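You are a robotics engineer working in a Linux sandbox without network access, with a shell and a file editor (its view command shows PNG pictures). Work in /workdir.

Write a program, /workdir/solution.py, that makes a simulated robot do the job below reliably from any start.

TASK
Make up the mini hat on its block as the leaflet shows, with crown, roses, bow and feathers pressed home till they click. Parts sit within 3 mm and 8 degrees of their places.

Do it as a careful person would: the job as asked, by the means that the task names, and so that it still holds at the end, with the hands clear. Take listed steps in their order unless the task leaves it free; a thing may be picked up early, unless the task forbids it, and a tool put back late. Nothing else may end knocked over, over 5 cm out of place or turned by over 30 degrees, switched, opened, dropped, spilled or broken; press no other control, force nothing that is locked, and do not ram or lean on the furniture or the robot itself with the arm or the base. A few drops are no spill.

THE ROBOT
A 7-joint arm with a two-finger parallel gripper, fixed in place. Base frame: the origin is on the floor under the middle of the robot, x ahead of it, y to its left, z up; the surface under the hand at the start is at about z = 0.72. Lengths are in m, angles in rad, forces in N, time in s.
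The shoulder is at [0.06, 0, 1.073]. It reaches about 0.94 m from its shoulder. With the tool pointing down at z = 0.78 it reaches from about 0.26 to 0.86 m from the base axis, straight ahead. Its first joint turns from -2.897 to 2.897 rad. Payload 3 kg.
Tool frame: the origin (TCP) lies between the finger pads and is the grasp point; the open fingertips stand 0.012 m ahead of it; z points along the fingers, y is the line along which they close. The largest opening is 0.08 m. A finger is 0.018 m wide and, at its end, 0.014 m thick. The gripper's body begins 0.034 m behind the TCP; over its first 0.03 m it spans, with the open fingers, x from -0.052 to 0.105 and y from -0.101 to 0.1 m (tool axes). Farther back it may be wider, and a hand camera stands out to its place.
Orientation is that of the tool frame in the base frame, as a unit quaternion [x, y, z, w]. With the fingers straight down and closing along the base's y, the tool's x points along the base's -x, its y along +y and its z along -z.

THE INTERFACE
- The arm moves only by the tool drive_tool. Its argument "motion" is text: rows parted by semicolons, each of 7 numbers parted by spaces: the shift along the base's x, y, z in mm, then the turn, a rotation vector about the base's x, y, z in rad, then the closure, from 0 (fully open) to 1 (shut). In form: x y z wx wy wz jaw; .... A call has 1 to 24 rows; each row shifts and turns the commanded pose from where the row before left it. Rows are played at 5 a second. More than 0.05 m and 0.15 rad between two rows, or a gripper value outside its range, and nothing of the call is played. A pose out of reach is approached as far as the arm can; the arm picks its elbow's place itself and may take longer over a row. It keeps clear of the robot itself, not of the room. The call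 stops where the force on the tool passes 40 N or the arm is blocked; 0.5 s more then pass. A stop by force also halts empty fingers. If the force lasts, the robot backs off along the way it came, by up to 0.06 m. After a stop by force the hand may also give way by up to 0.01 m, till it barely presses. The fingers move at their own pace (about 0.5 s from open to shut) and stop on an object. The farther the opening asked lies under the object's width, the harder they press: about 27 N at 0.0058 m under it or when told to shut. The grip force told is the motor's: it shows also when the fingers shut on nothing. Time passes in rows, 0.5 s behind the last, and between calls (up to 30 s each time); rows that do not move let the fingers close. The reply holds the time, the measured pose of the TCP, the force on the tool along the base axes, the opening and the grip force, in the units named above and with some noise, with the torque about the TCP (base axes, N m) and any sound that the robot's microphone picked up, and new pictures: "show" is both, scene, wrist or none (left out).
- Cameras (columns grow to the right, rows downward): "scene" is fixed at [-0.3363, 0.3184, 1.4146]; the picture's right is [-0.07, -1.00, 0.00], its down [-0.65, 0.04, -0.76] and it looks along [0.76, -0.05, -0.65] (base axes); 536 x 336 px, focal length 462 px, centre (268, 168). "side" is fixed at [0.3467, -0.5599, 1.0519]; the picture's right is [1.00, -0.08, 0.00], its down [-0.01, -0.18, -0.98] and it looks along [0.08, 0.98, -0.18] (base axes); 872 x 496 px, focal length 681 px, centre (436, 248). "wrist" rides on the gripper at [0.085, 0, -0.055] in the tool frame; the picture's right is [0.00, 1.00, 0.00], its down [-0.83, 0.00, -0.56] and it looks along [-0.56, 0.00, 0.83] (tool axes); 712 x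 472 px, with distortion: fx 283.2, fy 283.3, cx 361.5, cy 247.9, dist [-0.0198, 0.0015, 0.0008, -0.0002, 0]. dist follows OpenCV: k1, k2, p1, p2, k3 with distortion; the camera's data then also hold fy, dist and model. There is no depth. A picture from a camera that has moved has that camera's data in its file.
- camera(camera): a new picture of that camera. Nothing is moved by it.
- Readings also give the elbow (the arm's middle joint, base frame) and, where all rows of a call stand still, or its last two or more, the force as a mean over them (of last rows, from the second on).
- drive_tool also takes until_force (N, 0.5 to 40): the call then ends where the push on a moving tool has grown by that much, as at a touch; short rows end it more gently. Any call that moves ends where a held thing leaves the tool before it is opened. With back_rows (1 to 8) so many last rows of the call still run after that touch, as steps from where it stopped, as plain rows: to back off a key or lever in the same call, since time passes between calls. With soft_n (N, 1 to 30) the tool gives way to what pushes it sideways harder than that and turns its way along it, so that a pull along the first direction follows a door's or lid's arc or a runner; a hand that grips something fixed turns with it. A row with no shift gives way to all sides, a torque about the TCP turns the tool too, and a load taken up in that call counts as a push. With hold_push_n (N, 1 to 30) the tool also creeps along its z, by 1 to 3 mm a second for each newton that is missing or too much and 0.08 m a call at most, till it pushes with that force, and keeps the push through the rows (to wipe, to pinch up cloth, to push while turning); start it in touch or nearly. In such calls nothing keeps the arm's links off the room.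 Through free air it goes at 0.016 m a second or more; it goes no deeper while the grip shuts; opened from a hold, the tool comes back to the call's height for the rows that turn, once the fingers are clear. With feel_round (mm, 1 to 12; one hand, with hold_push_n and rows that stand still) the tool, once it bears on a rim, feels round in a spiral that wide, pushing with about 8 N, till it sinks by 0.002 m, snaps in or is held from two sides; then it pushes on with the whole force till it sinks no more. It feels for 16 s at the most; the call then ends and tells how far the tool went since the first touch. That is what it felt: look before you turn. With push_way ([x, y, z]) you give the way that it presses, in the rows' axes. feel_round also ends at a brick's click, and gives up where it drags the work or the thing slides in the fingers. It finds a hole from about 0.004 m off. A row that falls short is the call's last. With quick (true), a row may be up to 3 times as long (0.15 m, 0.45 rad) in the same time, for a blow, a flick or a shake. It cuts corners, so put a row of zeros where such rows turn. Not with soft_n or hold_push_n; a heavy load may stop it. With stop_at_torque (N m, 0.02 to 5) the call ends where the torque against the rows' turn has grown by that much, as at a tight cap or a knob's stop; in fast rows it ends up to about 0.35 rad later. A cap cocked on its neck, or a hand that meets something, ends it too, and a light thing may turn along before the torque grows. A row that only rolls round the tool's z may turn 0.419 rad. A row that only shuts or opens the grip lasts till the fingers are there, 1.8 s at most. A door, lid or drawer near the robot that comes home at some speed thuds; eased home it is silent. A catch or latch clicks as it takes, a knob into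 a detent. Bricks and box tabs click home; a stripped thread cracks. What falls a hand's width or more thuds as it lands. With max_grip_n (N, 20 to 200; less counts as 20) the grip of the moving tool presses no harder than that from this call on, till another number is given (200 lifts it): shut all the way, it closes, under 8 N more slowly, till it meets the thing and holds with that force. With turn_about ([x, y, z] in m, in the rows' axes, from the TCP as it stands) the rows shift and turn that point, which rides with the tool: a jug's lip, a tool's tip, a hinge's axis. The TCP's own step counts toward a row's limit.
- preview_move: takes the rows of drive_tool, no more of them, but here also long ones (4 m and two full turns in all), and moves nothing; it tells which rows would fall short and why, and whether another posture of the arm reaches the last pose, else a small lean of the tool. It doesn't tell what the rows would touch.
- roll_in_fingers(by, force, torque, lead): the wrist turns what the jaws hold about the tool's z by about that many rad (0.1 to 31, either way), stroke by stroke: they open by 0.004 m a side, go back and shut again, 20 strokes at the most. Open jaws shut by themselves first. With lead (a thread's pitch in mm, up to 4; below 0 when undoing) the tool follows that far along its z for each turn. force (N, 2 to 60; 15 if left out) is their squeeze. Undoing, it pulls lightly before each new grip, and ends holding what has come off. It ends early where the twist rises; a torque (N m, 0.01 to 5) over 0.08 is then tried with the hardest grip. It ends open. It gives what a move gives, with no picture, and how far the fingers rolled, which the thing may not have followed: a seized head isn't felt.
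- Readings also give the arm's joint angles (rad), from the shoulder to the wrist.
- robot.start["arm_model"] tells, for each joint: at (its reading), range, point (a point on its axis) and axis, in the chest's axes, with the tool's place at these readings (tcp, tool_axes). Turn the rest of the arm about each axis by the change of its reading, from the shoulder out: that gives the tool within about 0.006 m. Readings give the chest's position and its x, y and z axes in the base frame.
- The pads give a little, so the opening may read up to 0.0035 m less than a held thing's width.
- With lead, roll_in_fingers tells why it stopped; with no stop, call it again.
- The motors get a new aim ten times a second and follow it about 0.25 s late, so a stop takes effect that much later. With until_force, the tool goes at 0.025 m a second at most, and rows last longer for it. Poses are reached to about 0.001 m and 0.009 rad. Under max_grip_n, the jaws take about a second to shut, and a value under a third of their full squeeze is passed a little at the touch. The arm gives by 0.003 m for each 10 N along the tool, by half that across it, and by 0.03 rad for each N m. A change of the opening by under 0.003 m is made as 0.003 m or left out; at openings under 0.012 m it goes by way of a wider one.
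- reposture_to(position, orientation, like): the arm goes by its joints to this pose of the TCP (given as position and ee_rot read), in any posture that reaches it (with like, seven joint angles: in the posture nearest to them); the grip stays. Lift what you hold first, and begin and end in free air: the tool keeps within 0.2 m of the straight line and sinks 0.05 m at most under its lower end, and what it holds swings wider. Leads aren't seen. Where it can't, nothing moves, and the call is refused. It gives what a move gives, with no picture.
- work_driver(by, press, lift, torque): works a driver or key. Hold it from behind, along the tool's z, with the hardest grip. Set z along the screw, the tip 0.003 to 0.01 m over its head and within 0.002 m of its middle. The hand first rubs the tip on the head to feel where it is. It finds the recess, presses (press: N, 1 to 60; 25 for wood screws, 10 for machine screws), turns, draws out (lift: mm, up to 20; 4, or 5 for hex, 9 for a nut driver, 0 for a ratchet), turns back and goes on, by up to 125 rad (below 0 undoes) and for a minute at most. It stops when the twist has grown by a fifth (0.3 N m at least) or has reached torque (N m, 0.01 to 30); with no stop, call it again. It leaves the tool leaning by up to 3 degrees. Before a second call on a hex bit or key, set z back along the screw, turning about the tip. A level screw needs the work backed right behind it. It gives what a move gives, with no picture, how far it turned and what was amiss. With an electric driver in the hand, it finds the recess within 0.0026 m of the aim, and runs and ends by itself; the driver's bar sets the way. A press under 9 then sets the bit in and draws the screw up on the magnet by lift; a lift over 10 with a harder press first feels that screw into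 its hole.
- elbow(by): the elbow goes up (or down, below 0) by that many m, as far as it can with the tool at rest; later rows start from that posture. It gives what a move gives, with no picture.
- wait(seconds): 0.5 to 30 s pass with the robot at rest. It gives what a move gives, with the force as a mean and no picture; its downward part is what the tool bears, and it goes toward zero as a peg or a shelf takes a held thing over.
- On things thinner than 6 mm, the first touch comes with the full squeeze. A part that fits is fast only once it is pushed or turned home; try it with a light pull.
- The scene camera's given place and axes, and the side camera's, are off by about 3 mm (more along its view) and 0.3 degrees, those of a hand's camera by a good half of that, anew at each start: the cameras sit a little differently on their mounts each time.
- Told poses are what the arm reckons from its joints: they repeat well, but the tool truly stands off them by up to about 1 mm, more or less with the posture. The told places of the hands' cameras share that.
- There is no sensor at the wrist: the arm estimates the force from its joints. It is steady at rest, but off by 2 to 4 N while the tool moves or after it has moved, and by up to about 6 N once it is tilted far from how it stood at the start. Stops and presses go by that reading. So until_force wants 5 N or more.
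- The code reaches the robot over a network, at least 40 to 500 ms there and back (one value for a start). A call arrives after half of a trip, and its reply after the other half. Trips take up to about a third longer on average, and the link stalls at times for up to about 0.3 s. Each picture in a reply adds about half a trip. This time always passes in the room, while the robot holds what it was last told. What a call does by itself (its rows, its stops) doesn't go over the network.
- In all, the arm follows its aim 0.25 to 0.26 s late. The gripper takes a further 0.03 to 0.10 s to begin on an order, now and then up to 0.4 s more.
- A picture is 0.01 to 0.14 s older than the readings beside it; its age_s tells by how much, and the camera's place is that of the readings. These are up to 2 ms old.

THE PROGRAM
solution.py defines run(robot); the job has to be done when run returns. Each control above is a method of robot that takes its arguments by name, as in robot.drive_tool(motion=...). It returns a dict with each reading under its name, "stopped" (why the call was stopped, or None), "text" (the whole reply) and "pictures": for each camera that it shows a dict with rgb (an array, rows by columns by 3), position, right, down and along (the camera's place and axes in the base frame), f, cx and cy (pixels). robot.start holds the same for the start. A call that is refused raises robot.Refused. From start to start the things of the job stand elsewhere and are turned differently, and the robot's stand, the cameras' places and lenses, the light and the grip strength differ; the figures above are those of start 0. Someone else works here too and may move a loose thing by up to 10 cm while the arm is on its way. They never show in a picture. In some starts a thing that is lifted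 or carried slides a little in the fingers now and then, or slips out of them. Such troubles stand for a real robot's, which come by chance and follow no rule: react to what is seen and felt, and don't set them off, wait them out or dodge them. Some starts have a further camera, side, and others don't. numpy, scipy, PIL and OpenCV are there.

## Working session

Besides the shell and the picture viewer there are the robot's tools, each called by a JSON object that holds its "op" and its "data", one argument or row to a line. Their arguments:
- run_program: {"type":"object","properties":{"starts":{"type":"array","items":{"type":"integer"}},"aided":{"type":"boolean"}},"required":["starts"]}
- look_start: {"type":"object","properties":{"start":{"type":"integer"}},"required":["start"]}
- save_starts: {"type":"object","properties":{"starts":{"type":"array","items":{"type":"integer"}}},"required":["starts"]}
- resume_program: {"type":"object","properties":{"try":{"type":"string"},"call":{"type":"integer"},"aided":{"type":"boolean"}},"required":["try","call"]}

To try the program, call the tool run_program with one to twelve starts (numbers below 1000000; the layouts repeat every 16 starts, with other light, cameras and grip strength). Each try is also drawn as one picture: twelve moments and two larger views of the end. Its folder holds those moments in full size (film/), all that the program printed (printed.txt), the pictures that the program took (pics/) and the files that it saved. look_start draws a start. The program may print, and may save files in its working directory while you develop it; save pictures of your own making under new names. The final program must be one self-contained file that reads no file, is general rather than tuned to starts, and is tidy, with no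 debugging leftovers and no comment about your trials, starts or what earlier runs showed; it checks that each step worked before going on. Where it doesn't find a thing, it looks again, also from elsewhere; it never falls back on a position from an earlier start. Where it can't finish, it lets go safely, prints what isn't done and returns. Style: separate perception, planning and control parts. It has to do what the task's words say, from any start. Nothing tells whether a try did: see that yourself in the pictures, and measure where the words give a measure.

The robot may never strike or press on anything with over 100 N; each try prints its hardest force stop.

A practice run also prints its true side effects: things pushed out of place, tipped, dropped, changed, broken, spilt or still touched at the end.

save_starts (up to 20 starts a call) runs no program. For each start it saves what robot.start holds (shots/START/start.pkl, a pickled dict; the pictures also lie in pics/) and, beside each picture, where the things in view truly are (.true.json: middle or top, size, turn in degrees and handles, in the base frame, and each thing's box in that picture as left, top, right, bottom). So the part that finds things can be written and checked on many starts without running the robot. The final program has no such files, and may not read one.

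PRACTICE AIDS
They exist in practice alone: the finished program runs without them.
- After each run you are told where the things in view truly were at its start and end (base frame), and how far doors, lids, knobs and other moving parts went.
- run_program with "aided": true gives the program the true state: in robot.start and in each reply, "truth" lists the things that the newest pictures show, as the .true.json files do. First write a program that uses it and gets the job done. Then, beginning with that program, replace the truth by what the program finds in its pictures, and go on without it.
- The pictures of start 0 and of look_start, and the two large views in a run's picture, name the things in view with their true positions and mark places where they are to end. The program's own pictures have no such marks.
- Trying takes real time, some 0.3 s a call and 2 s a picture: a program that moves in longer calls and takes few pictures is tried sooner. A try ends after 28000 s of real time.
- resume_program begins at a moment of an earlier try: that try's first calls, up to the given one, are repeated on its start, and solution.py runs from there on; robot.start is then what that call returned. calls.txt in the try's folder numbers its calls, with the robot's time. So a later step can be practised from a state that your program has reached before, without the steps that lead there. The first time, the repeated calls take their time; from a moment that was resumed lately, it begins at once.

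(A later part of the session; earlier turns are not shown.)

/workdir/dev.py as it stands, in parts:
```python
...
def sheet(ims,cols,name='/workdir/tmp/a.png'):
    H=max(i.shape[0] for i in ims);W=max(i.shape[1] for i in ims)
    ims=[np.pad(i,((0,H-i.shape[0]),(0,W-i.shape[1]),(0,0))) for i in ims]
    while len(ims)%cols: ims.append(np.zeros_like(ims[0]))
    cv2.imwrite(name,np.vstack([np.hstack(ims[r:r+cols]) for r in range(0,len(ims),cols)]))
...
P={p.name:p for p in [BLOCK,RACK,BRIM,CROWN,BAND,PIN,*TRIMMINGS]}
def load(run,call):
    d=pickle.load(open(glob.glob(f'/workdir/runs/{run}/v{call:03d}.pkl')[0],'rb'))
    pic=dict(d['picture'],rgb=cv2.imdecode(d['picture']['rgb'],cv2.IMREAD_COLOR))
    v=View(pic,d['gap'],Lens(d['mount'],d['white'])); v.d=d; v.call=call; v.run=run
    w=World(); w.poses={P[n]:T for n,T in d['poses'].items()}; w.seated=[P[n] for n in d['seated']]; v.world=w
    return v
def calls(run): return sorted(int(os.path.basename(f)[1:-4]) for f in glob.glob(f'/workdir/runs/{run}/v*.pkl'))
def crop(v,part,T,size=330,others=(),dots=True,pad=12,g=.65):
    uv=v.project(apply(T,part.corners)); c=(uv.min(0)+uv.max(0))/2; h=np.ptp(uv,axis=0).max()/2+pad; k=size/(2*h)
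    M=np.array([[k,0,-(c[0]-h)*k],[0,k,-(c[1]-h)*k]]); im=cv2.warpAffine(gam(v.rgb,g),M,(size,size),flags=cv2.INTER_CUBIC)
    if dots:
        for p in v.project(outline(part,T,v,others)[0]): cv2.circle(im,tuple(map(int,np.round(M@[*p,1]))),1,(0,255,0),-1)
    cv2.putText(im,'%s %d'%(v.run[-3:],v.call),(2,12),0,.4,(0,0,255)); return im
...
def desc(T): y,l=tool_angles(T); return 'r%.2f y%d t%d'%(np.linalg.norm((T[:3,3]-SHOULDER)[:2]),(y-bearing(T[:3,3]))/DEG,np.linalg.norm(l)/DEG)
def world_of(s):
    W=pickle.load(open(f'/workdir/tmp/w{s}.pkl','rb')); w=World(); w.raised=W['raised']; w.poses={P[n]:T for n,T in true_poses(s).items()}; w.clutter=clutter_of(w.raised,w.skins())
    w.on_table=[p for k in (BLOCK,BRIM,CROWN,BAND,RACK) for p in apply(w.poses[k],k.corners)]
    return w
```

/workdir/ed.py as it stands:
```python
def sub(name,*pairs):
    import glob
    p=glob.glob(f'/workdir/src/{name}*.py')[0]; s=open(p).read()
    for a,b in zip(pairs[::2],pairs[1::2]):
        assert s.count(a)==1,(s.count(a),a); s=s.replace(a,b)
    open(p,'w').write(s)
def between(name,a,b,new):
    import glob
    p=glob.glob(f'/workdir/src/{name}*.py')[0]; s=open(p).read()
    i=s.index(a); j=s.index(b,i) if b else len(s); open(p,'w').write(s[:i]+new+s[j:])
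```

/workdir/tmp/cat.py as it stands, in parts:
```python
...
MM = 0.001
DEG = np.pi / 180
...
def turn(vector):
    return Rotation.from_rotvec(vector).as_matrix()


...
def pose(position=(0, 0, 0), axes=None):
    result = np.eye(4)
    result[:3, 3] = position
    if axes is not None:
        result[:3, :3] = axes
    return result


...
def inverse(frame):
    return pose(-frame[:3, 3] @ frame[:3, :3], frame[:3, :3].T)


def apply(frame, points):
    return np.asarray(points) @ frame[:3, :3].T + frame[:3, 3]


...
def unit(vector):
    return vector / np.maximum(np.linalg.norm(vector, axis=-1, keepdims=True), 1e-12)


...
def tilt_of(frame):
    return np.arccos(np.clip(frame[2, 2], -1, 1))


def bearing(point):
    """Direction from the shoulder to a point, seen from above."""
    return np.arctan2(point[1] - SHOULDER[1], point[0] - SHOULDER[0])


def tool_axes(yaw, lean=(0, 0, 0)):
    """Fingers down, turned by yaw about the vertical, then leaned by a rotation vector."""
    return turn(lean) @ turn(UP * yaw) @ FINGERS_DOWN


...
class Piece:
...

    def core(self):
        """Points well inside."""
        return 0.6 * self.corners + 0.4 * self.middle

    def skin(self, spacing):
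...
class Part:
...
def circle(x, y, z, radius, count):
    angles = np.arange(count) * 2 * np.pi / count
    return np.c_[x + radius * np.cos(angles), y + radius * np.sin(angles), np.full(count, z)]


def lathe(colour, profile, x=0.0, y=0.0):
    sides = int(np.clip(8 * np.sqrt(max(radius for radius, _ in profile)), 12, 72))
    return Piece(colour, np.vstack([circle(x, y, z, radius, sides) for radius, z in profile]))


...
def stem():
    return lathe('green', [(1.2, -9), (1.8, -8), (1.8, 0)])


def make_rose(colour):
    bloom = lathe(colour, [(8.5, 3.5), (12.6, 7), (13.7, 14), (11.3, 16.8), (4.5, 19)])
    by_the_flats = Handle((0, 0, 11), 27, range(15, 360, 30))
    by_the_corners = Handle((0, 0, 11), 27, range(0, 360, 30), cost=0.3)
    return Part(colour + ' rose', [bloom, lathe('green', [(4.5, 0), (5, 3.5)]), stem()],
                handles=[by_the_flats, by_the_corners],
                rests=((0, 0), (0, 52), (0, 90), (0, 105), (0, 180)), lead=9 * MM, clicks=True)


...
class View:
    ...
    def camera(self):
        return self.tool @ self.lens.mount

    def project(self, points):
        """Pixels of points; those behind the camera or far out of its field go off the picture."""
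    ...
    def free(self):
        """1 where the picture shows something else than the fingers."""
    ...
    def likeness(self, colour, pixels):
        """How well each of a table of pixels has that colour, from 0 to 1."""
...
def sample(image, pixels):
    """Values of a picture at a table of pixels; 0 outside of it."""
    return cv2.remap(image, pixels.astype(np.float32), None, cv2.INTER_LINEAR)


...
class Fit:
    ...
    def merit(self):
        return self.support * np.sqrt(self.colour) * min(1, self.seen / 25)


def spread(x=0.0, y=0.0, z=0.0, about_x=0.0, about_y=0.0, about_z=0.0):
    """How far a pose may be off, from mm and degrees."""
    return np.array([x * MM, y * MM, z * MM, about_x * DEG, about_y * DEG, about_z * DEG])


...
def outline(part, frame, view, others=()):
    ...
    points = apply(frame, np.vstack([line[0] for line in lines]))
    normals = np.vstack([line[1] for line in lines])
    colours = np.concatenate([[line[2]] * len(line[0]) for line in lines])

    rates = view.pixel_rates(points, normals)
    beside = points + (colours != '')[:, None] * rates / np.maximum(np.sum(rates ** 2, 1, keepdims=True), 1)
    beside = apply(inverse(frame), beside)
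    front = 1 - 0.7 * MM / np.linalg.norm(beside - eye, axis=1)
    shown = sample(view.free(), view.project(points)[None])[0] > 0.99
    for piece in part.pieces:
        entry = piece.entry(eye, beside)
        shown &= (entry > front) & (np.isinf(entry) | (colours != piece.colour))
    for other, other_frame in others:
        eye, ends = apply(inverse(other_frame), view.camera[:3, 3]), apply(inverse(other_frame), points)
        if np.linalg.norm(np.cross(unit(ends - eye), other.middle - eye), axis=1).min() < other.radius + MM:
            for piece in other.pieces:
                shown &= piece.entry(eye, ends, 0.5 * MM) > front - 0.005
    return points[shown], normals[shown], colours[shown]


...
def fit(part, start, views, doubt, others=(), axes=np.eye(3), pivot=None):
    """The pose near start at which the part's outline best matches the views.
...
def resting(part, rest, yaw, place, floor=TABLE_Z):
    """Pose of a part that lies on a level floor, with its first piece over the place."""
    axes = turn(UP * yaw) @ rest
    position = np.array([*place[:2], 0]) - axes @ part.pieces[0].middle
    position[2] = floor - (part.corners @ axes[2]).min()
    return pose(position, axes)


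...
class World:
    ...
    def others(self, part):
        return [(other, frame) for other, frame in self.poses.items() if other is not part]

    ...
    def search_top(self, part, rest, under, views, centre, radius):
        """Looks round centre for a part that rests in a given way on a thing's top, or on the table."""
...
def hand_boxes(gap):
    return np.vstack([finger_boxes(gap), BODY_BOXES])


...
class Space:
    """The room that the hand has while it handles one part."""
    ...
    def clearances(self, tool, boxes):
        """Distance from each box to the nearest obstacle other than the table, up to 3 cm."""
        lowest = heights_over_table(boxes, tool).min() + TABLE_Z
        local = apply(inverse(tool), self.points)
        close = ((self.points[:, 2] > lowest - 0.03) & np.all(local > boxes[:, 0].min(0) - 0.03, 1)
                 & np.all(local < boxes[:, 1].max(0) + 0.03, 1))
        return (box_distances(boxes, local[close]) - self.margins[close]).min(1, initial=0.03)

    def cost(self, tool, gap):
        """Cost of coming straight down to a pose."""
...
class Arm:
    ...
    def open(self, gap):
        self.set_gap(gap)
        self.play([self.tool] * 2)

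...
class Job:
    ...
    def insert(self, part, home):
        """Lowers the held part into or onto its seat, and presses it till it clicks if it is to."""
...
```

View /workdir/tmp/a.png

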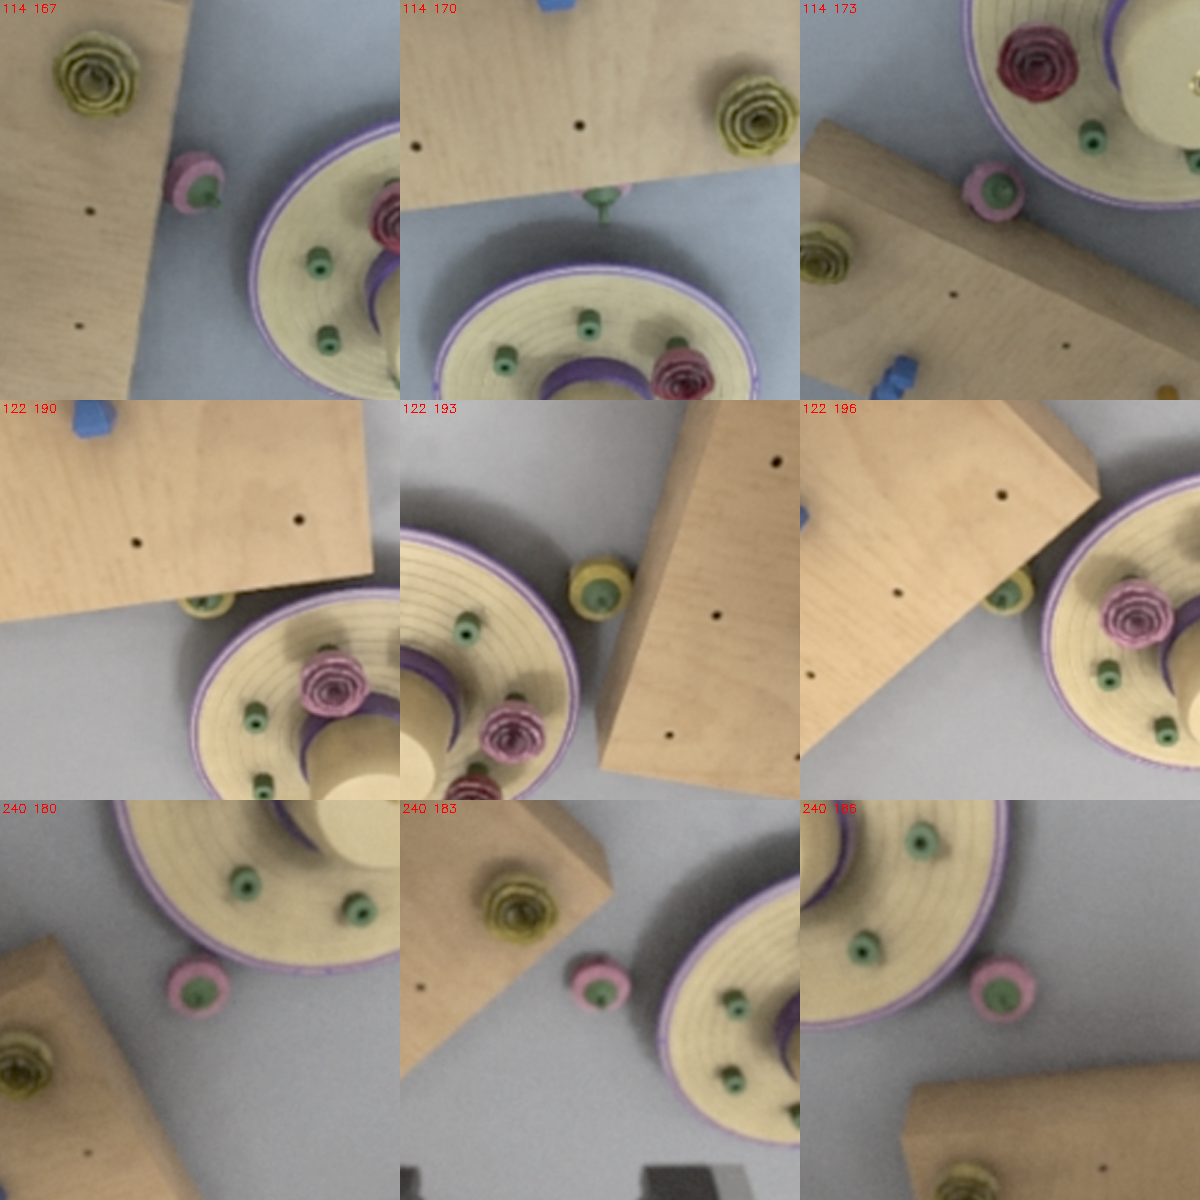

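```bash
cd /workdir && cat > tmp/r6.py <<'E'
import sys; sys.path.insert(0,'/workdir')
from dev import *
CASES=(('064_start114','pink rose',(.373,.378,.737)),('064_start122','yellow rose',(.326,.348,.734)),('064_start240','pink rose',(.48,.21,.734)))
def case(run,nth=1):
    drop=[int(l.split()[0][1:]) for l in open(f'/workdir/runs/{run}/log.txt').read().split('!! DROP')[nth].split('\n') if l.startswith('   #')][0]
    vs=[load(run,c) for c in [c for c in calls(run) if c>drop][:3]]; w=vs[-1].world
    w0=world_of(int(run[9:])%16); w.clutter=w0.clutter; w.on_table=w0.on_table
    return w,vs
if __name__=='__main__':
  for run,name,at in CASES:
    w,vs=case(run); p=P[name]; c=apply(w.poses[p],p.middle); c[2]=.77
    print(run,'clutter dist',cKDTree(w.clutter[:,:2]).query(at[:2])[0])
    for rest in p.rests:
        f=w.search_top(p,rest,None,vs,c,.2); print('  t%d'%(tilt_of(pose(axes=rest))/DEG),(apply(f.pose,p.middle)*1000).round(),'m%.2f s%.2f c%.2f n%d'%(f.merit(),f.support,f.colour,f.seen))
    T=resting(p,p.rests[-1],0,at); f=fit(p,T,vs,spread(2,2),w.others(p)); print('  direct',(apply(f.pose,p.middle)*1000).round(),'m%.2f s%.2f c%.2f n%d'%(f.merit(),f.support,f.colour,f.seen))
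    for v in vs:
        px=v.project(apply(f.pose,circle(0,0,8,10,8)*MM)); l=np.log(sample(cv2.GaussianBlur(v.image,(0,0),.9),px[None])[0]+4); t=l[:,::2]-l[:,1:2]-v.lens.white
        print('    hue',(np.arctan2(t[:,1],t[:,0])/DEG).round(),'sat',np.hypot(*t.T),'like',v.likeness(p.pieces[0].colour,px[None])[0])
E
python tmp/r6.py
```

```text
064_start114 clutter dist 0.1768151730839001
  t0 [370. 376. 734.] m0.36 s0.48 c0.55 n71
  t51 [379. 374. 730.] m0.56 s0.69 c0.64 n61
  t89 [379. 369. 734.] m0.44 s0.61 c0.53 n61
  t105 [379. 368. 736.] m0.41 s0.58 c0.51 n58
  t180 [377. 373. 734.] m0.35 s0.50 c0.50 n77
  direct [376. 376. 734.] m0.30 s0.40 c0.56 n89
    hue [ -13. -102. -116.  -58.   13.   15.   13.   17.] sat [0.21 0.19 0.41 0.2  0.46 0.54 0.53 0.48] like [0.39 0.   0.   0.   1.   1.   1.   1.  ]
    hue [-105. -122. -102.  -57.  -61.  -64.  -64.  -62.] sat [0.25 0.5  0.14 0.37 0.43 0.4  0.38 0.38] like [0. 0. 0. 0. 0. 0. 0. 0.]
    hue [-20.  -1.  11.   5. -26. -52.  -1.   5.] sat [0.2  0.29 0.34 0.35 0.29 0.25 0.32 0.33] like [0.26 0.64 0.99 0.89 0.05 0.   0.61 0.8 ]
064_start122 clutter dist 0.15309772207441
  t0 [329. 353. 734.] m0.26 s0.38 c0.48 n61
  t51 [324. 341. 730.] m0.44 s0.53 c0.71 n50
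  t89 [326. 341. 734.] m0.45 s0.53 c0.73 n55
  t105 [326. 340. 736.] m0.46 s0.59 c0.62 n58
  t180 [325. 348. 734.] m0.52 s0.57 c0.84 n81
  direct [325. 348. 734.] m0.52 s0.56 c0.84 n81
    hue [-83. -87. -85. -64. -61. -61. -62. -62.] sat [0.63 0.5  0.54 0.41 0.41 0.42 0.41 0.42] like [0.97 0.65 0.92 0.02 0.   0.   0.   0.  ]
    hue [-79. -79. -80. -80. -81. -87. -93. -86.] sat [0.67 0.74 0.85 0.89 0.83 0.78 0.56 0.55] like [1.   1.   1.   1.   1.   0.74 0.35 0.82]
    hue [-79. -84. -96. -86. -62. -61. -62. -79.] sat [0.73 0.58 0.5  0.61 0.42 0.44 0.44 0.8 ] like [1.   0.93 0.05 0.85 0.   0.   0.   1.  ]
064_start240 clutter dist 0.20921550543298714
  t0 [477. 209. 734.] m0.21 s0.31 c0.49 n81
  t51 [485. 211. 730.] m0.38 s0.47 c0.65 n85
  t89 [479. 202. 734.] m0.35 s0.50 c0.49 n97
  t105 [474. 206. 736.] m0.33 s0.47 c0.50 n96
  t180 [482. 209. 734.] m0.38 s0.43 c0.77 n113
  direct [481. 209. 734.] m0.37 s0.42 c0.78 n113
    hue [ 12. -25. -52. -25.   6.  13.  16.  15.] sat [0.38 0.22 0.19 0.18 0.28 0.35 0.46 0.45] like [0.98 0.06 0.   0.04 0.94 1.   1.   1.  ]
    hue [ -30. -105.  -52.   10.   13.   15.   16.   15.] sat [0.2  0.28 0.15 0.3  0.38 0.49 0.48 0.43] like [0.02 0.   0.   0.98 1.   1.   1.   1.  ]
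    hue [12. 12. 12.  8. -2. -7. -4. 10.] sat [0.41 0.42 0.43 0.4  0.31 0.26 0.26 0.36] like [0.99 0.99 0.98 0.94 0.56 0.33 0.47 0.97]
```

```bash
cd /workdir && cat > tmp/r7.py <<'E'
import sys; sys.path.insert(0,'/workdir'); sys.path.insert(0,'/workdir/tmp')
from r6 import *
ims=[]
for run,name,at in CASES[1:]:
    w,vs=case(run); p=P[name]
    T=resting(p,p.rests[-1],0,at); f=fit(p,T,vs,spread(2,2),w.others(p))
    ims+=[crop(v,p,f.pose,400,w.others(p),pad=6) for v in vs]
for c in (168,186,189,192,196):
    try: v=load('064_start245',c)
    except Exception: continue
    p=P['red rose']; T=v.world.poses[p] if c in (168,196) else load('064_start245',196).world.poses[p]
    ims.append(crop(v,p,T,400,pad=6))
v=load('064_start245',185); ims.append(crop(v,p,T,400,pad=6))
sheet(ims,3)
E
python tmp/r7.py
```

```text
(no output)
```

View /workdir/tmp/a.png

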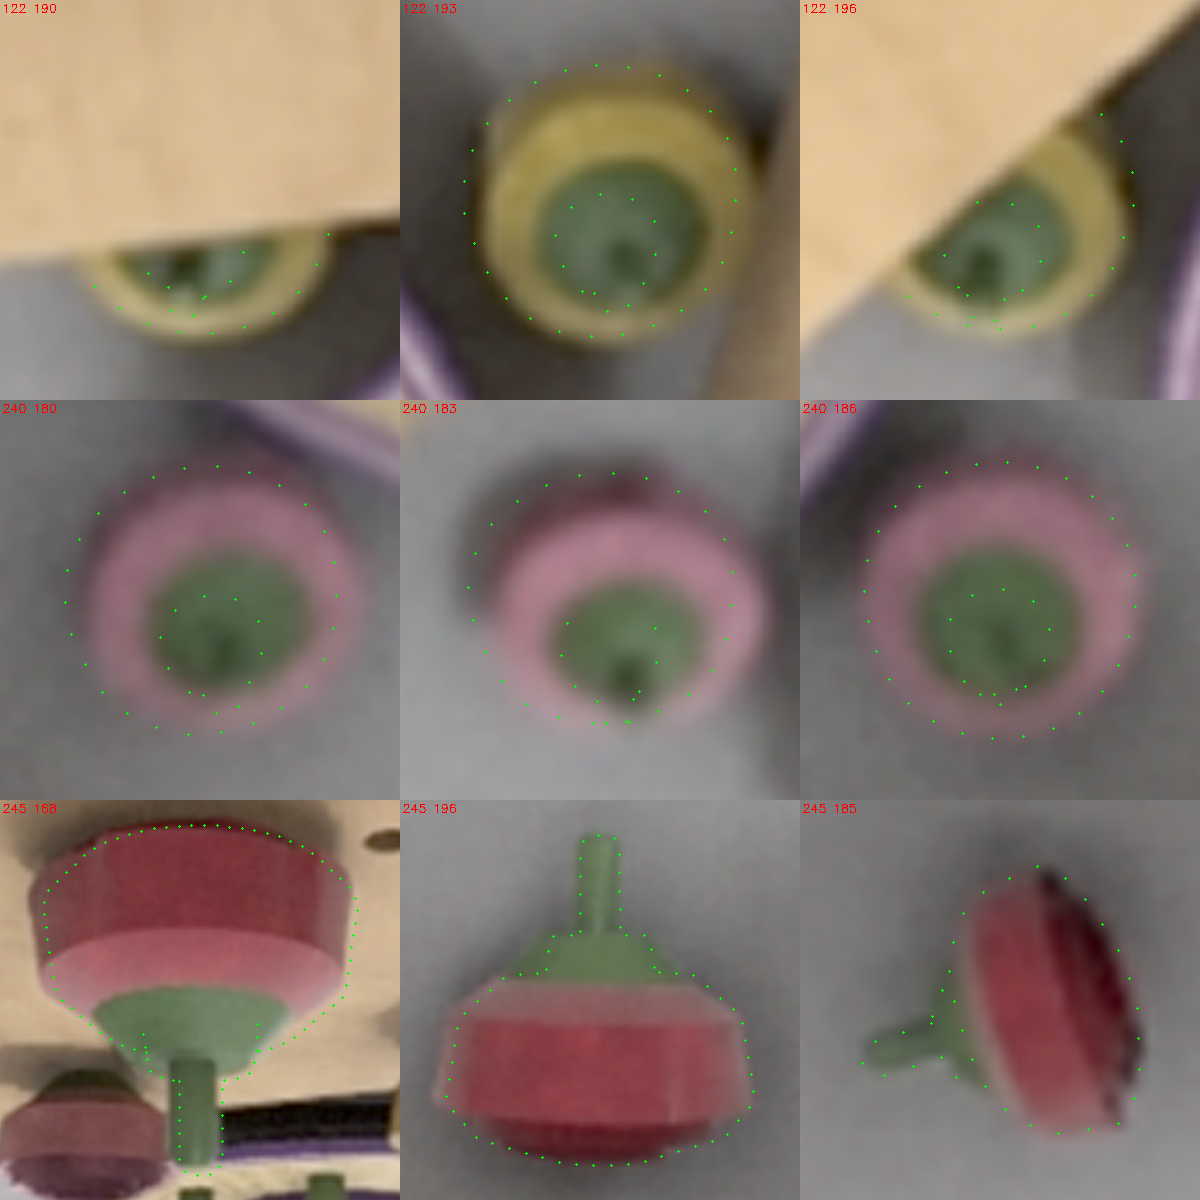

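```bash
cd /workdir && cat tmp/fall.py | head -30; cat > tmp/r8.py <<'E'
import sys; sys.path.insert(0,'/workdir'); sys.path.insert(0,'/workdir/tmp')
from r6 import *
out=pickle.load(open('/workdir/tmp/drops.pkl','rb'))
print([(i,o['name'][:3],o['tilt'],int(o['centre'][2]*1000)) for i,o in enumerate(out) if 'rose' in o['name'] or 'bow' in o['name']]); print(out[0].keys())
def rose(calyx,bloom):
    p=P['red rose']; return Part('r',[lathe('red',bloom),lathe('green',calyx),stem()])
v1,v2,v3=(load('064_start245',c) for c in (168,196,185))
for cal in ([(4.5,0),(5,3.5)],[(4.5,0),(8.3,3.8)],[(4.2,0),(8.3,3.8)],[(4.2,0),(8,3.5)],[(4.5,0),(8.5,3.5)],[(4.2,0),(8.5,4.2)]):
    r=rose(cal,[(cal[1][0] if cal[1][0]>6 else 8.5,cal[1][1]),(12.6,7),(13.7,14),(11.3,16.8),(4.5,19)])
    print(cal,['%.2f'%fit(r,T,[v],spread(1,1,.5,3,3,3)).merit() for v,T in ((v1,v1.world.poses[P['red rose']]),(v2,v2.world.poses[P['red rose']]),(v3,v2.world.poses[P['red rose']]))])
E
python tmp/r8.py
```

```text
import sys; sys.path.insert(0,'/workdir')
from dev import *
out=pickle.load(open('tmp/drops.pkl','rb')); ims=[]
sel=[int(a) for a in sys.argv[1:]] or range(len(out))
for i in sel:
    o=out[i]; vs=[load(o['run'],c) for c in o['views']]; w=vs[-1].world; p=P[o['name']]
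    w.clutter=pickle.load(open(f"runs/{o['run']}/world.pkl",'rb'))['clutter']
    at=o['at'].copy(); at[2]=.74; t0=time.time()
    under=[None,RACK,BRIM]
    R=[(w.search_top(p,r,u,vs,at,.2),k,u) for u in under for k,r in enumerate(p.rests)]+[(w.search_rack(p,vs),'h',None)]
    R.sort(key=lambda r:-r[0].merit()); f=R[0][0]
    print(i,o['run'][9:],p.name,'true t%d z%d'%(o['tilt'],o['centre'][2]*1000),'| t%d'%round(tilt_of(f.pose)/DEG),'err',((apply(f.pose,p.middle)-o['centre'])*1000).round(1),'s%.2f c%.2f n%d'%(f.support,f.colour,f.seen),' '.join('%s%s:%.2f'%(u.name[0] if u else 't',k,g.merit()) for g,k,u in R[:4]),'%.0fs'%(time.time()-t0),flush=True)
    if f.merit()>0: ims.append(crop(best_views(p,f.pose,vs,w.others(p))[0],p,f.pose,240,w.others(p)))
sheet(ims,7)
[(0, 'pin', 0, 734), (2, 'red', 52, 730), (3, 'yel', 0, 778), (6, 'pin', 0, 778), (7, 'yel', 0, 734), (8, 'red', 90, 734), (9, 'bow', 90, 726), (11, 'pin', 0, 734), (14, 'yel', 0, 778), (15, 'red', 0, 734), (16, 'bow', 90, 736), (17, 'bow', 0, 733), (18, 'red', 90, 734), (19, 'yel', 52, 730), (22, 'pin', 0, 778), (23, 'bow', 0, 733), (26, 'red', 180, 734), (27, 'yel', 0, 734), (28, 'pin', 0, 778), (29, 'red', 0, 734), (31, 'bow', 90, 726), (32, 'pin', 0, 778), (34, 'yel', 0, 778)]
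dict_keys(['run', 'name', 'views', 'centre', 'tilt', 'yaw', 'at'])
[(4.5, 0), (5, 3.5)] ['0.51', '0.58', '0.57']
[(4.5, 0), (8.3, 3.8)] ['0.69', '0.66', '0.54']
[(4.2, 0), (8.3, 3.8)] ['0.67', '0.65', '0.53']
[(4.2, 0), (8, 3.5)] ['0.55', '0.64', '0.52']
[(4.5, 0), (8.5, 3.5)] ['0.60', '0.68', '0.51']
[(4.2, 0), (8.5, 4.2)] ['0.63', '0.64', '0.59']
```

```bash
cd /workdir && python - <<'E'
from ed import *
sub('10',"bloom = lathe(colour, [(8.5, 3.5), (12.6, 7)","bloom = lathe(colour, [(8.4, 3.8), (12.6, 7)","lathe('green', [(4.5, 0), (5, 3.5)])","lathe('green', [(4.5, 0), (8.4, 3.8)])")
E
python tmp/r6.py | grep -v hue; cat > tmp/r9.py <<'E'
import sys; sys.path.insert(0,'/workdir'); sys.path.insert(0,'/workdir/tmp')
from r6 import *
ims=[]
for run,name,at in CASES:
    w,vs=case(run); p=P[name]; T=w.poses[p]=resting(p,p.rests[-1],0,at); sp=Space(w,p)
    for z,gap in ((.736,.041),(.736,.033),(.7535,.012),(.7535,0.)):
        R=[(sp.clearances(t,hand_boxes(gap)),t) for y in range(-90,180,5) for t in [pose((*at[:2],z),tool_axes(bearing(at)+y*DEG))]]
        c,t=max(R,key=lambda r:(r[0]/np.array([1.5]*4+[5]*5)).min()); print(run,z,gap,desc(t),(c*1000).round(),sp.cost(t,gap))
    im=np.full((560,560,3),255,np.uint8)
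    def px(q): return (int(280-(q[1]-T[1,3])*1400),int(280-(q[0]-T[0,3])*1400))
    for q in sp.points[np.argsort(sp.points[:,2])]: h=int(np.clip((q[2]-.72)*2500,0,255)); cv2.circle(im,px(q),1,(h,0,255-h),-1)
    for q in apply(T,p.skin): cv2.circle(im,px(q),1,(0,160,0),-1)
    ims.append(im)
sheet(ims,3)
E
python tmp/r9.py
```

```text
064_start114 clutter dist 0.1768151730839001
  t0 [370. 376. 734.] m0.36 s0.48 c0.55 n71
  t51 [379. 374. 730.] m0.55 s0.69 c0.65 n61
  t89 [379. 369. 734.] m0.43 s0.61 c0.50 n65
  t105 [379. 368. 736.] m0.42 s0.62 c0.46 n62
  t180 [377. 374. 734.] m0.33 s0.45 c0.52 n91
  direct [373. 377. 734.] m0.34 s0.46 c0.55 n105
064_start122 clutter dist 0.15309772207441
  t0 [329. 353. 734.] m0.26 s0.38 c0.48 n61
  t51 [327. 342. 730.] m0.44 s0.53 c0.70 n50
  t89 [326. 341. 734.] m0.44 s0.54 c0.66 n61
  t105 [326. 340. 736.] m0.45 s0.60 c0.55 n65
  t180 [326. 347. 734.] m0.64 s0.72 c0.78 n87
  direct [326. 347. 734.] m0.63 s0.72 c0.78 n87
064_start240 clutter dist 0.20921550543298714
  t0 [477. 209. 734.] m0.21 s0.31 c0.49 n81
  t51 [485. 211. 730.] m0.38 s0.47 c0.64 n86
  t89 [479. 202. 734.] m0.32 s0.49 c0.42 n108
  t105 [474. 206. 736.] m0.34 s0.50 c0.45 n110
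  t180 [481. 209. 734.] m0.37 s0.45 c0.67 n127
  direct [481. 210. 734.] m0.37 s0.45 c0.68 n127
064_start114 0.736 0.041 r0.49 y74 t0 [ 9.  8.  4.  2.  6. 17. 12.  3. 30.] 1.0824492696187304
064_start114 0.736 0.033 r0.49 y74 t0 [ 9.  7.  4.  2.  6. 17. 12.  3. 30.] 1.0162838678046953
064_start114 0.7535 0.012 r0.49 y79 t0 [ 7.  6.  7.  6. 11. 20. 25. 21. 30.] 0.1747954752991599
064_start114 0.7535 0.0 r0.49 y74 t0 [ 7.  6.  6.  4. 15. 22. 25. 21. 30.] 0.1819981633404565
064_start122 0.736 0.041 r0.44 y-90 t0 [ 9.  8.  0.  0.  0. 15. 19.  5. 30.] inf
064_start122 0.736 0.033 r0.44 y-90 t0 [ 8.  7.  1.  0.  0. 15. 19.  5. 30.] inf
064_start122 0.7535 0.012 r0.44 y85 t0 [ 1.  2.  6.  5.  7. 30. 20. 21. 30.] 0.9898457343593746
064_start122 0.7535 0.0 r0.44 y85 t0 [ 3.  2.  6.  4.  7. 30. 20. 21. 30.] 0.5837356216413409
064_start240 0.736 0.041 r0.47 y124 t0 [ 7.  3. 29. 28. 14. 29. 23. 11. 30.] 0.2868402364021663
064_start240 0.736 0.033 r0.47 y124 t0 [ 7.  3. 27. 26. 14. 29. 23. 11. 30.] 0.2672245471791911
064_start240 0.7535 0.012 r0.47 y129 t0 [10. 13. 19. 23. 25. 30. 24. 25. 30.] 0.022280850203426485
064_start240 0.7535 0.0 r0.47 y129 t0 [12. 13. 17. 20. 25. 30. 24. 25. 30.] 0.021697217045059943
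```

View /workdir/tmp/a.png

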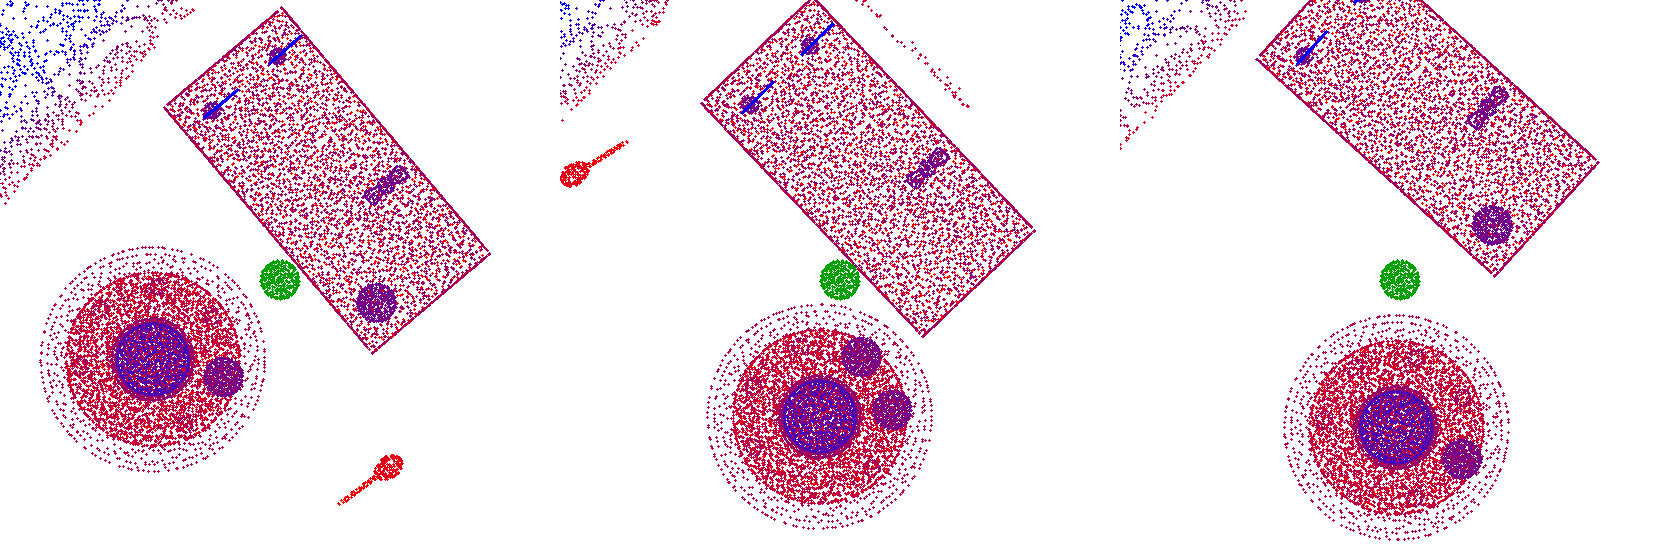

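```bash
cd /workdir && cat > tmp/r10.py <<'E'
import sys; sys.path.insert(0,'/workdir'); sys.path.insert(0,'/workdir/tmp')
from r6 import *
ims=[]
for run,name,at in CASES:
    w,vs=case(run); p=P[name]; O=w.others(p)
    for rest in p.rests[1:]:
        f=w.search_top(p,rest,None,vs,np.array(at),.1); out=['%.2f'%f.merit()]
        for k in range(3):
            f=fit(p,f.pose,vs,spread(1.5,1.5,1.5,10,10),O,pivot=p.pieces[0].middle); out.append('m%.2f t%d %s low%.1f'%(f.merit(),tilt_of(f.pose)/DEG,(apply(f.pose,p.middle)*1000).round(),(apply(f.pose,p.corners)[:,2].min()-.72)*1000))
        print(run,*out)
    print([ '%.2f'%fit(p,f.pose,[v],spread(1.5,1.5,0,3,3),O).merit() for v in vs])
    ims+=[crop(v,p,f.pose,300,O,pad=6) for v in vs]
sheet(ims,3)
E
python tmp/r10.py
```

```text
064_start114 0.56 m0.57 t50 [379. 374. 729.] low-0.4 m0.55 t49 [379. 374. 729.] low-0.8 m0.57 t49 [379. 375. 729.] low-0.7
064_start114 0.44 m0.45 t87 [380. 369. 733.] low-0.4 m0.46 t86 [380. 369. 733.] low-0.5 m0.46 t86 [380. 369. 733.] low-0.6
064_start114 0.42 m0.40 t102 [379. 368. 736.] low0.3 m0.41 t95 [379. 369. 734.] low-0.4 m0.47 t91 [379. 369. 733.] low-0.9
064_start114 0.33 m0.39 t171 [376. 374. 734.] low-0.1 m0.43 t166 [376. 375. 734.] low-0.2 m0.44 t163 [376. 375. 735.] low-0.1
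['0.45', '0.26', '0.54']
064_start122 0.49 m0.56 t51 [326. 345. 729.] low-0.6 m0.57 t48 [326. 344. 727.] low-2.9 m0.61 t45 [325. 344. 726.] low-4.5
064_start122 0.45 m0.47 t82 [326. 341. 732.] low-0.7 m0.53 t77 [326. 341. 730.] low-1.6 m0.54 t75 [326. 342. 729.] low-2.3
064_start122 0.45 m0.44 t107 [326. 340. 735.] low-0.6 m0.45 t108 [326. 340. 735.] low-1.1 m0.44 t110 [326. 340. 735.] low-1.2
064_start122 0.63 m0.69 t174 [326. 347. 734.] low-0.1 m0.69 t172 [326. 347. 734.] low-0.4 m0.69 t171 [326. 347. 734.] low-0.6
['0.52', '0.68', '0.71']
064_start240 0.39 m0.43 t52 [485. 210. 729.] low-0.6 m0.45 t51 [485. 210. 728.] low-1.4 m0.46 t50 [485. 210. 728.] low-2.0
064_start240 0.32 m0.33 t89 [479. 202. 733.] low-0.1 m0.34 t89 [479. 202. 733.] low-0.2 m0.34 t89 [479. 202. 733.] low-0.2
064_start240 0.34 m0.33 t104 [474. 206. 735.] low-0.1 m0.34 t104 [474. 206. 735.] low-0.2 m0.33 t104 [474. 206. 735.] low-0.3
064_start240 0.36 m0.39 t175 [481. 209. 734.] low-0.2 m0.40 t173 [480. 209. 734.] low-0.1 m0.41 t172 [480. 209. 734.] low0.0
['0.43', '0.31', '0.52']
```

View /workdir/tmp/a.png

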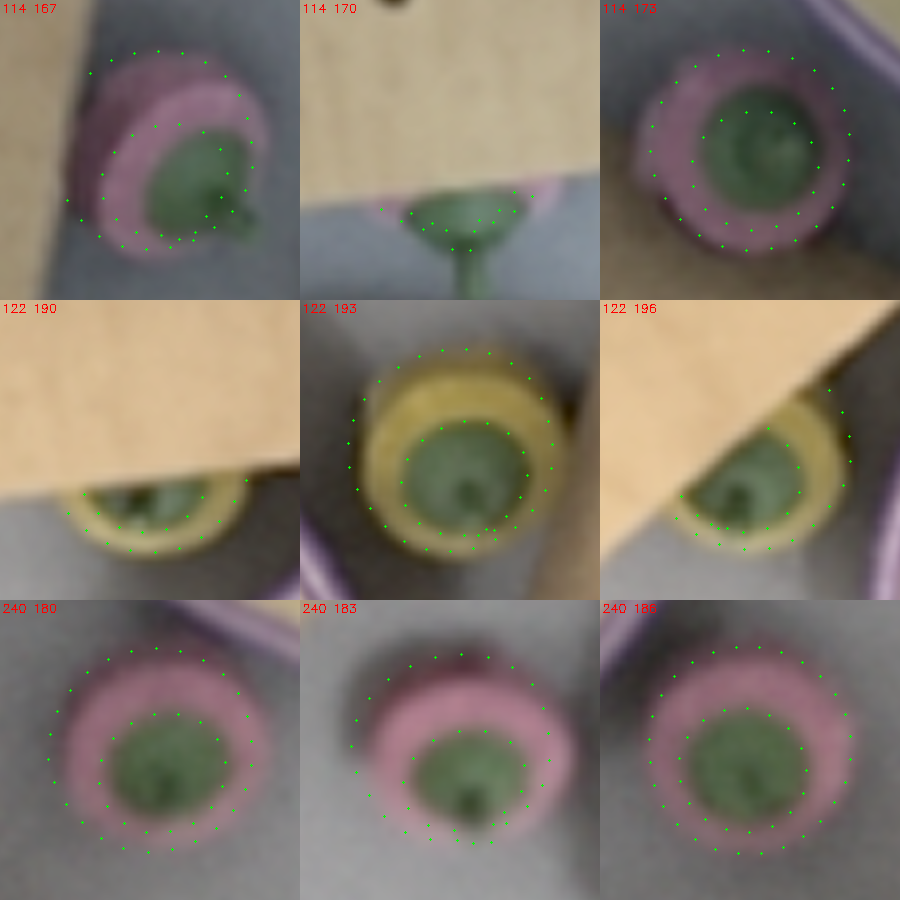

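```bash
cd /workdir && python - <<'E'
from ed import *
sub('30',
"""    shown = sample(view.free(), view.project(points)[None])[0] > 0.99
    for piece in part.pieces:
        entry = piece.entry(eye, beside)
        shown &= (entry > front) & (np.isinf(entry) | (colours != piece.colour))
    for other, other_frame in others:
        eye, ends = apply(inverse(other_frame), view.camera[:3, 3]), apply(inverse(other_frame), points)
        if np.linalg.norm(np.cross(unit(ends - eye), other.middle - eye), axis=1).min() < other.radius + MM:
            for piece in other.pieces:
                shown &= piece.entry(eye, ends, 0.5 * MM) > front - 0.005
    return points[shown], normals[shown], colours[shown]
""","""    shown = in_sight(points, view, others, front - 0.005)
    for piece in part.pieces:
        entry = piece.entry(eye, beside)
        shown &= (entry > front) & (np.isinf(entry) | (colours != piece.colour))
    return points[shown], normals[shown], colours[shown]


def in_sight(points, view, things, share):
    \"\"\"Which points neither the fingers hide, nor the things within that share of the way to them.\"\"\"
    shown = sample(view.free(), view.project(points)[None])[0] > 0.99
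    for part, frame in things:
        eye, ends = apply(inverse(frame), view.camera[:3, 3]), apply(inverse(frame), points)
        if np.linalg.norm(np.cross(unit(ends - eye), part.middle - eye), axis=1).min() < part.radius + MM:
            for piece in part.pieces:
                shown &= piece.entry(eye, ends, 0.5 * MM) > share
    return shown


def colouring(part, frame, views, others):
    \"\"\"How well the colours all over a part agree with the views, each of its colours counting alike.\"\"\"
    inner, agreement = np.vstack([piece.core(0.85) for piece in part.pieces] + [part.skin]), {}
    for view in views:
        eye = apply(inverse(frame), view.camera[:3, 3])
        points = inner[in_sight(apply(frame, inner), view, others, 0.97)]
        entries = np.array([piece.entry(eye, points) for piece in part.pieces])
        for index, piece in enumerate(part.pieces):
            foremost = (entries.argmin(0) == index) & np.isfinite(piece.entry(eye, points, -0.5 * MM))
            if foremost.any():
                pixels = np.unique(view.project(apply(frame, points[foremost])).round(), axis=0)
                agreement.setdefault(piece.colour, []).extend(view.likeness(piece.colour, pixels[None])[0])
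    return agreement
""")
sub('10',"""    def core(self):
        \"\"\"Points well inside.\"\"\"
        return 0.6 * self.corners + 0.4 * self.middle
""","""    def core(self, size=0.6):
        \"\"\"Points well inside.\"\"\"
        return size * self.corners + (1 - size) * self.middle
""")
E
cat > tmp/r11.py <<'E'
import sys; sys.path.insert(0,'/workdir'); sys.path.insert(0,'/workdir/tmp')
from r6 import *
def cases():
    for i,o in enumerate(pickle.load(open('/workdir/tmp/drops.pkl','rb'))):
        if ('rose' in o['name'] or 'bow' in o['name']) and o['centre'][2]<.76:
            vs=[load(o['run'],c) for c in o['views']]; w=vs[-1].world; w.clutter=pickle.load(open(f"/workdir/runs/{o['run']}/world.pkl",'rb'))['clutter']
            yield str(i),w,vs,P[o['name']],np.array(o['centre']),o['tilt']
    for (run,name,at),t in zip(CASES,(150,180,180)): yield run[-3:],*case(run),P[name],np.array(at),t
    yield '119a',*case('064_start119'),P['pink rose'],np.array([.484,.281,.734]),0
    yield '119b',*case('064_start119',2),P['yellow rose'],np.array([.488,.259,.734]),0
if __name__=='__main__':
  for name,w,vs,p,at,t in cases():
    O=w.others(p); out=[]
    for rest in p.rests+[turn((0,150*DEG,0))]:
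        f=w.search_top(p,rest,None,vs,at,.06); a=colouring(p,f.pose,vs,O) if f.merit() else {}
        out.append('t%d m%.2f %s'%(round(tilt_of(f.pose)/DEG),f.merit(),' '.join('%.2f/%d'%(np.mean(x),len(x)/10) for x in a.values())))
    print(name,p.name[:3],t,'|',' | '.join(out),flush=True)
E
time python tmp/r11.py
```

```text
0 pin 0 | t0 m0.62 0.99/101 | t52 m0.36 0.88/91 0.00/2 | t90 m0.41 0.91/74 0.00/10 | t105 m0.38 0.92/68 0.00/14 | t180 m0.25 0.55/60 0.00/29 | t150 m0.31 0.53/58 0.00/30
2 red 52 | t0 m0.24 0.58/99 | t52 m0.59 0.81/79 0.61/7 | t90 m0.29 0.67/79 0.00/8 | t105 m0.28 0.73/71 0.00/12 | t180 m0.21 0.41/58 0.00/30 | t150 m0.27 0.55/59 0.07/30
7 yel 0 | t0 m0.66 0.94/102 | t52 m0.36 0.75/96 0.00/1 | t90 m0.34 0.80/65 0.00/20 | t105 m0.38 0.87/69 0.00/14 | t180 m0.22 0.56/60 0.00/29 | t150 m0.30 0.54/57 0.00/32
8 red 90 | t0 m0.19 0.50/106 | t52 m0.31 0.67/95 0.47/2 | t90 m0.68 0.82/78 0.55/11 | t105 m0.48 0.85/71 0.33/14 | t180 m0.19 0.42/61 0.02/30 | t150 m0.19 0.51/59 0.00/31
9 bow 90 | t0 m0.28 0.74/70 0.00/1 | t38 m0.35 0.87/63 0.00/2 | t90 m0.67 0.97/71 0.65/3 | t90 m0.28 0.69/60 0.00/3 | t105 m0.57 0.99/68 0.27/4 | t180 m0.40 0.98/64 0.00/4 | t150 m0.30 0.85/61 0.02/5
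11 pin 0 | t0 m0.64 0.99/102 | t52 m0.41 0.92/92 0.00/2 | t90 m0.41 0.96/71 0.00/13 | t105 m0.38 0.92/72 0.00/12 | t180 m0.26 0.63/61 0.00/29 | t150 m0.32 0.71/57 0.00/30
15 red 0 | t0 m0.73 0.93/101 | t52 m0.34 0.78/97 0.00/1 | t90 m0.33 0.79/63 0.00/20 | t105 m0.33 0.80/64 0.00/24 | t180 m0.22 0.57/61 0.00/29 | t150 m0.32 0.55/57 0.00/32
16 bow 90 | t0 m0.21 0.61/61 0.00/0 | t38 m0.26 0.66/58 0.00/1 | t90 m0.22 0.65/52 0.00/2 | t90 m0.70 0.95/51 0.19/2 | t105 m0.23 0.60/51 0.00/2 | t180 m0.21 0.60/42 0.00/4 | t150 m0.24 0.74/49 0.00/5
17 bow 0 | t0 m0.78 0.99/66 0.00/1 | t38 m0.35 0.89/63 0.00/1 | t90 m0.28 0.68/69 0.00/4 | t90 m0.35 0.82/58 0.00/4 | t105 m0.25 0.70/69 0.00/5 | t180 m0.29 0.79/59 0.00/4 | t150 m0.38 0.91/58 0.00/5
18 red 90 | t0 m0.19 0.50/107 | t52 m0.33 0.60/95 0.00/2 | t90 m0.67 0.84/78 0.49/10 | t105 m0.45 0.87/69 0.23/13 | t180 m0.20 0.54/62 0.12/30 | t150 m0.23 0.68/62 0.14/30
19 yel 52 | t0 m0.35 0.72/103 | t52 m0.62 0.95/96 0.15/2 | t90 m0.46 0.95/77 0.00/11 | t105 m0.42 0.95/70 0.01/15 | t180 m0.37 0.79/61 0.00/30 | t150 m0.43 0.87/58 0.00/30
23 bow 0 | t0 m0.76 0.99/69 0.00/1 | t38 m0.35 0.90/64 0.00/2 | t90 m0.27 0.70/69 0.00/5 | t90 m0.28 0.80/59 0.00/2 | t105 m0.24 0.67/68 0.00/4 | t180 m0.27 0.77/59 0.00/5 | t150 m0.35 0.91/59 0.00/4
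26 red 180 | t0 m0.18 0.28/67 | t52 m0.28 0.31/52 | t90 m0.27 0.30/48 0.34/4 | t105 m0.23 0.36/41 0.46/10 | t180 m0.44 0.61/27 0.56/22 | t150 m0.32 0.40/34 0.44/17
27 yel 0 | t0 m0.64 0.96/101 | t52 m0.36 0.87/82 0.00/5 | t90 m0.37 0.87/81 0.00/7 | t105 m0.34 0.84/62 0.00/24 | t180 m0.28 0.60/61 0.00/29 | t150 m0.31 0.67/58 0.00/31
29 red 0 | t0 m0.63 0.91/100 | t52 m0.33 0.75/96 0.00/1 | t90 m0.33 0.79/80 0.00/7 | t105 m0.29 0.78/72 0.00/11 | t180 m0.20 0.54/59 0.00/29 | t150 m0.26 0.51/56 0.00/31
31 bow 90 | t0 m0.36 0.85/67 0.00/0 | t38 m0.37 0.91/63 0.00/2 | t90 m0.59 0.98/68 0.31/3 | t90 m0.30 0.77/58 0.00/4 | t105 m0.60 0.99/68 0.18/4 | t180 m0.38 0.98/61 0.00/4 | t150 m0.37 0.92/60 0.00/5
114 pin 150 | t0 m0.36 0.33/87 | t52 m0.55 0.46/72 | t90 m0.44 0.48/55 0.00/3 | t105 m0.42 0.46/52 0.00/6 | t180 m0.33 0.62/41 0.43/20 | t150 m0.58 0.79/38 0.82/28
122 yel 180 | t0 m0.24 0.36/76 | t52 m0.51 0.55/58 0.00/0 | t90 m0.44 0.54/54 0.00/3 | t105 m0.27 0.40/49 0.11/10 | t180 m0.64 0.91/32 0.64/23 | t150 m0.51 0.64/36 0.39/17
240 pin 180 | t0 m0.21 0.34/98 | t52 m0.38 0.43/88 0.00/2 | t90 m0.27 0.49/74 0.21/9 | t105 m0.33 0.41/61 0.08/22 | t180 m0.36 0.79/58 0.60/29 | t150 m0.36 0.65/54 0.38/29
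119a pin 0 | t0 m0.61 0.99/98 | t52 m0.39 0.95/80 0.00/4 | t90 m0.36 0.93/62 0.00/18 | t105 m0.34 0.96/64 0.00/13 | t180 m0.26 0.68/56 0.00/28 | t150 m0.31 0.83/60 0.00/25
119b yel 0 | t0 m0.70 0.96/96 | t52 m0.37 0.83/84 0.00/3 | t90 m0.36 0.88/61 0.00/18 | t105 m0.33 0.85/64 0.00/11 | t180 m0.28 0.61/57 0.00/27 | t150 m0.32 0.64/54 0.00/29
real	1m35.774s
user	1m35.354s
sys	0m0.500s
```

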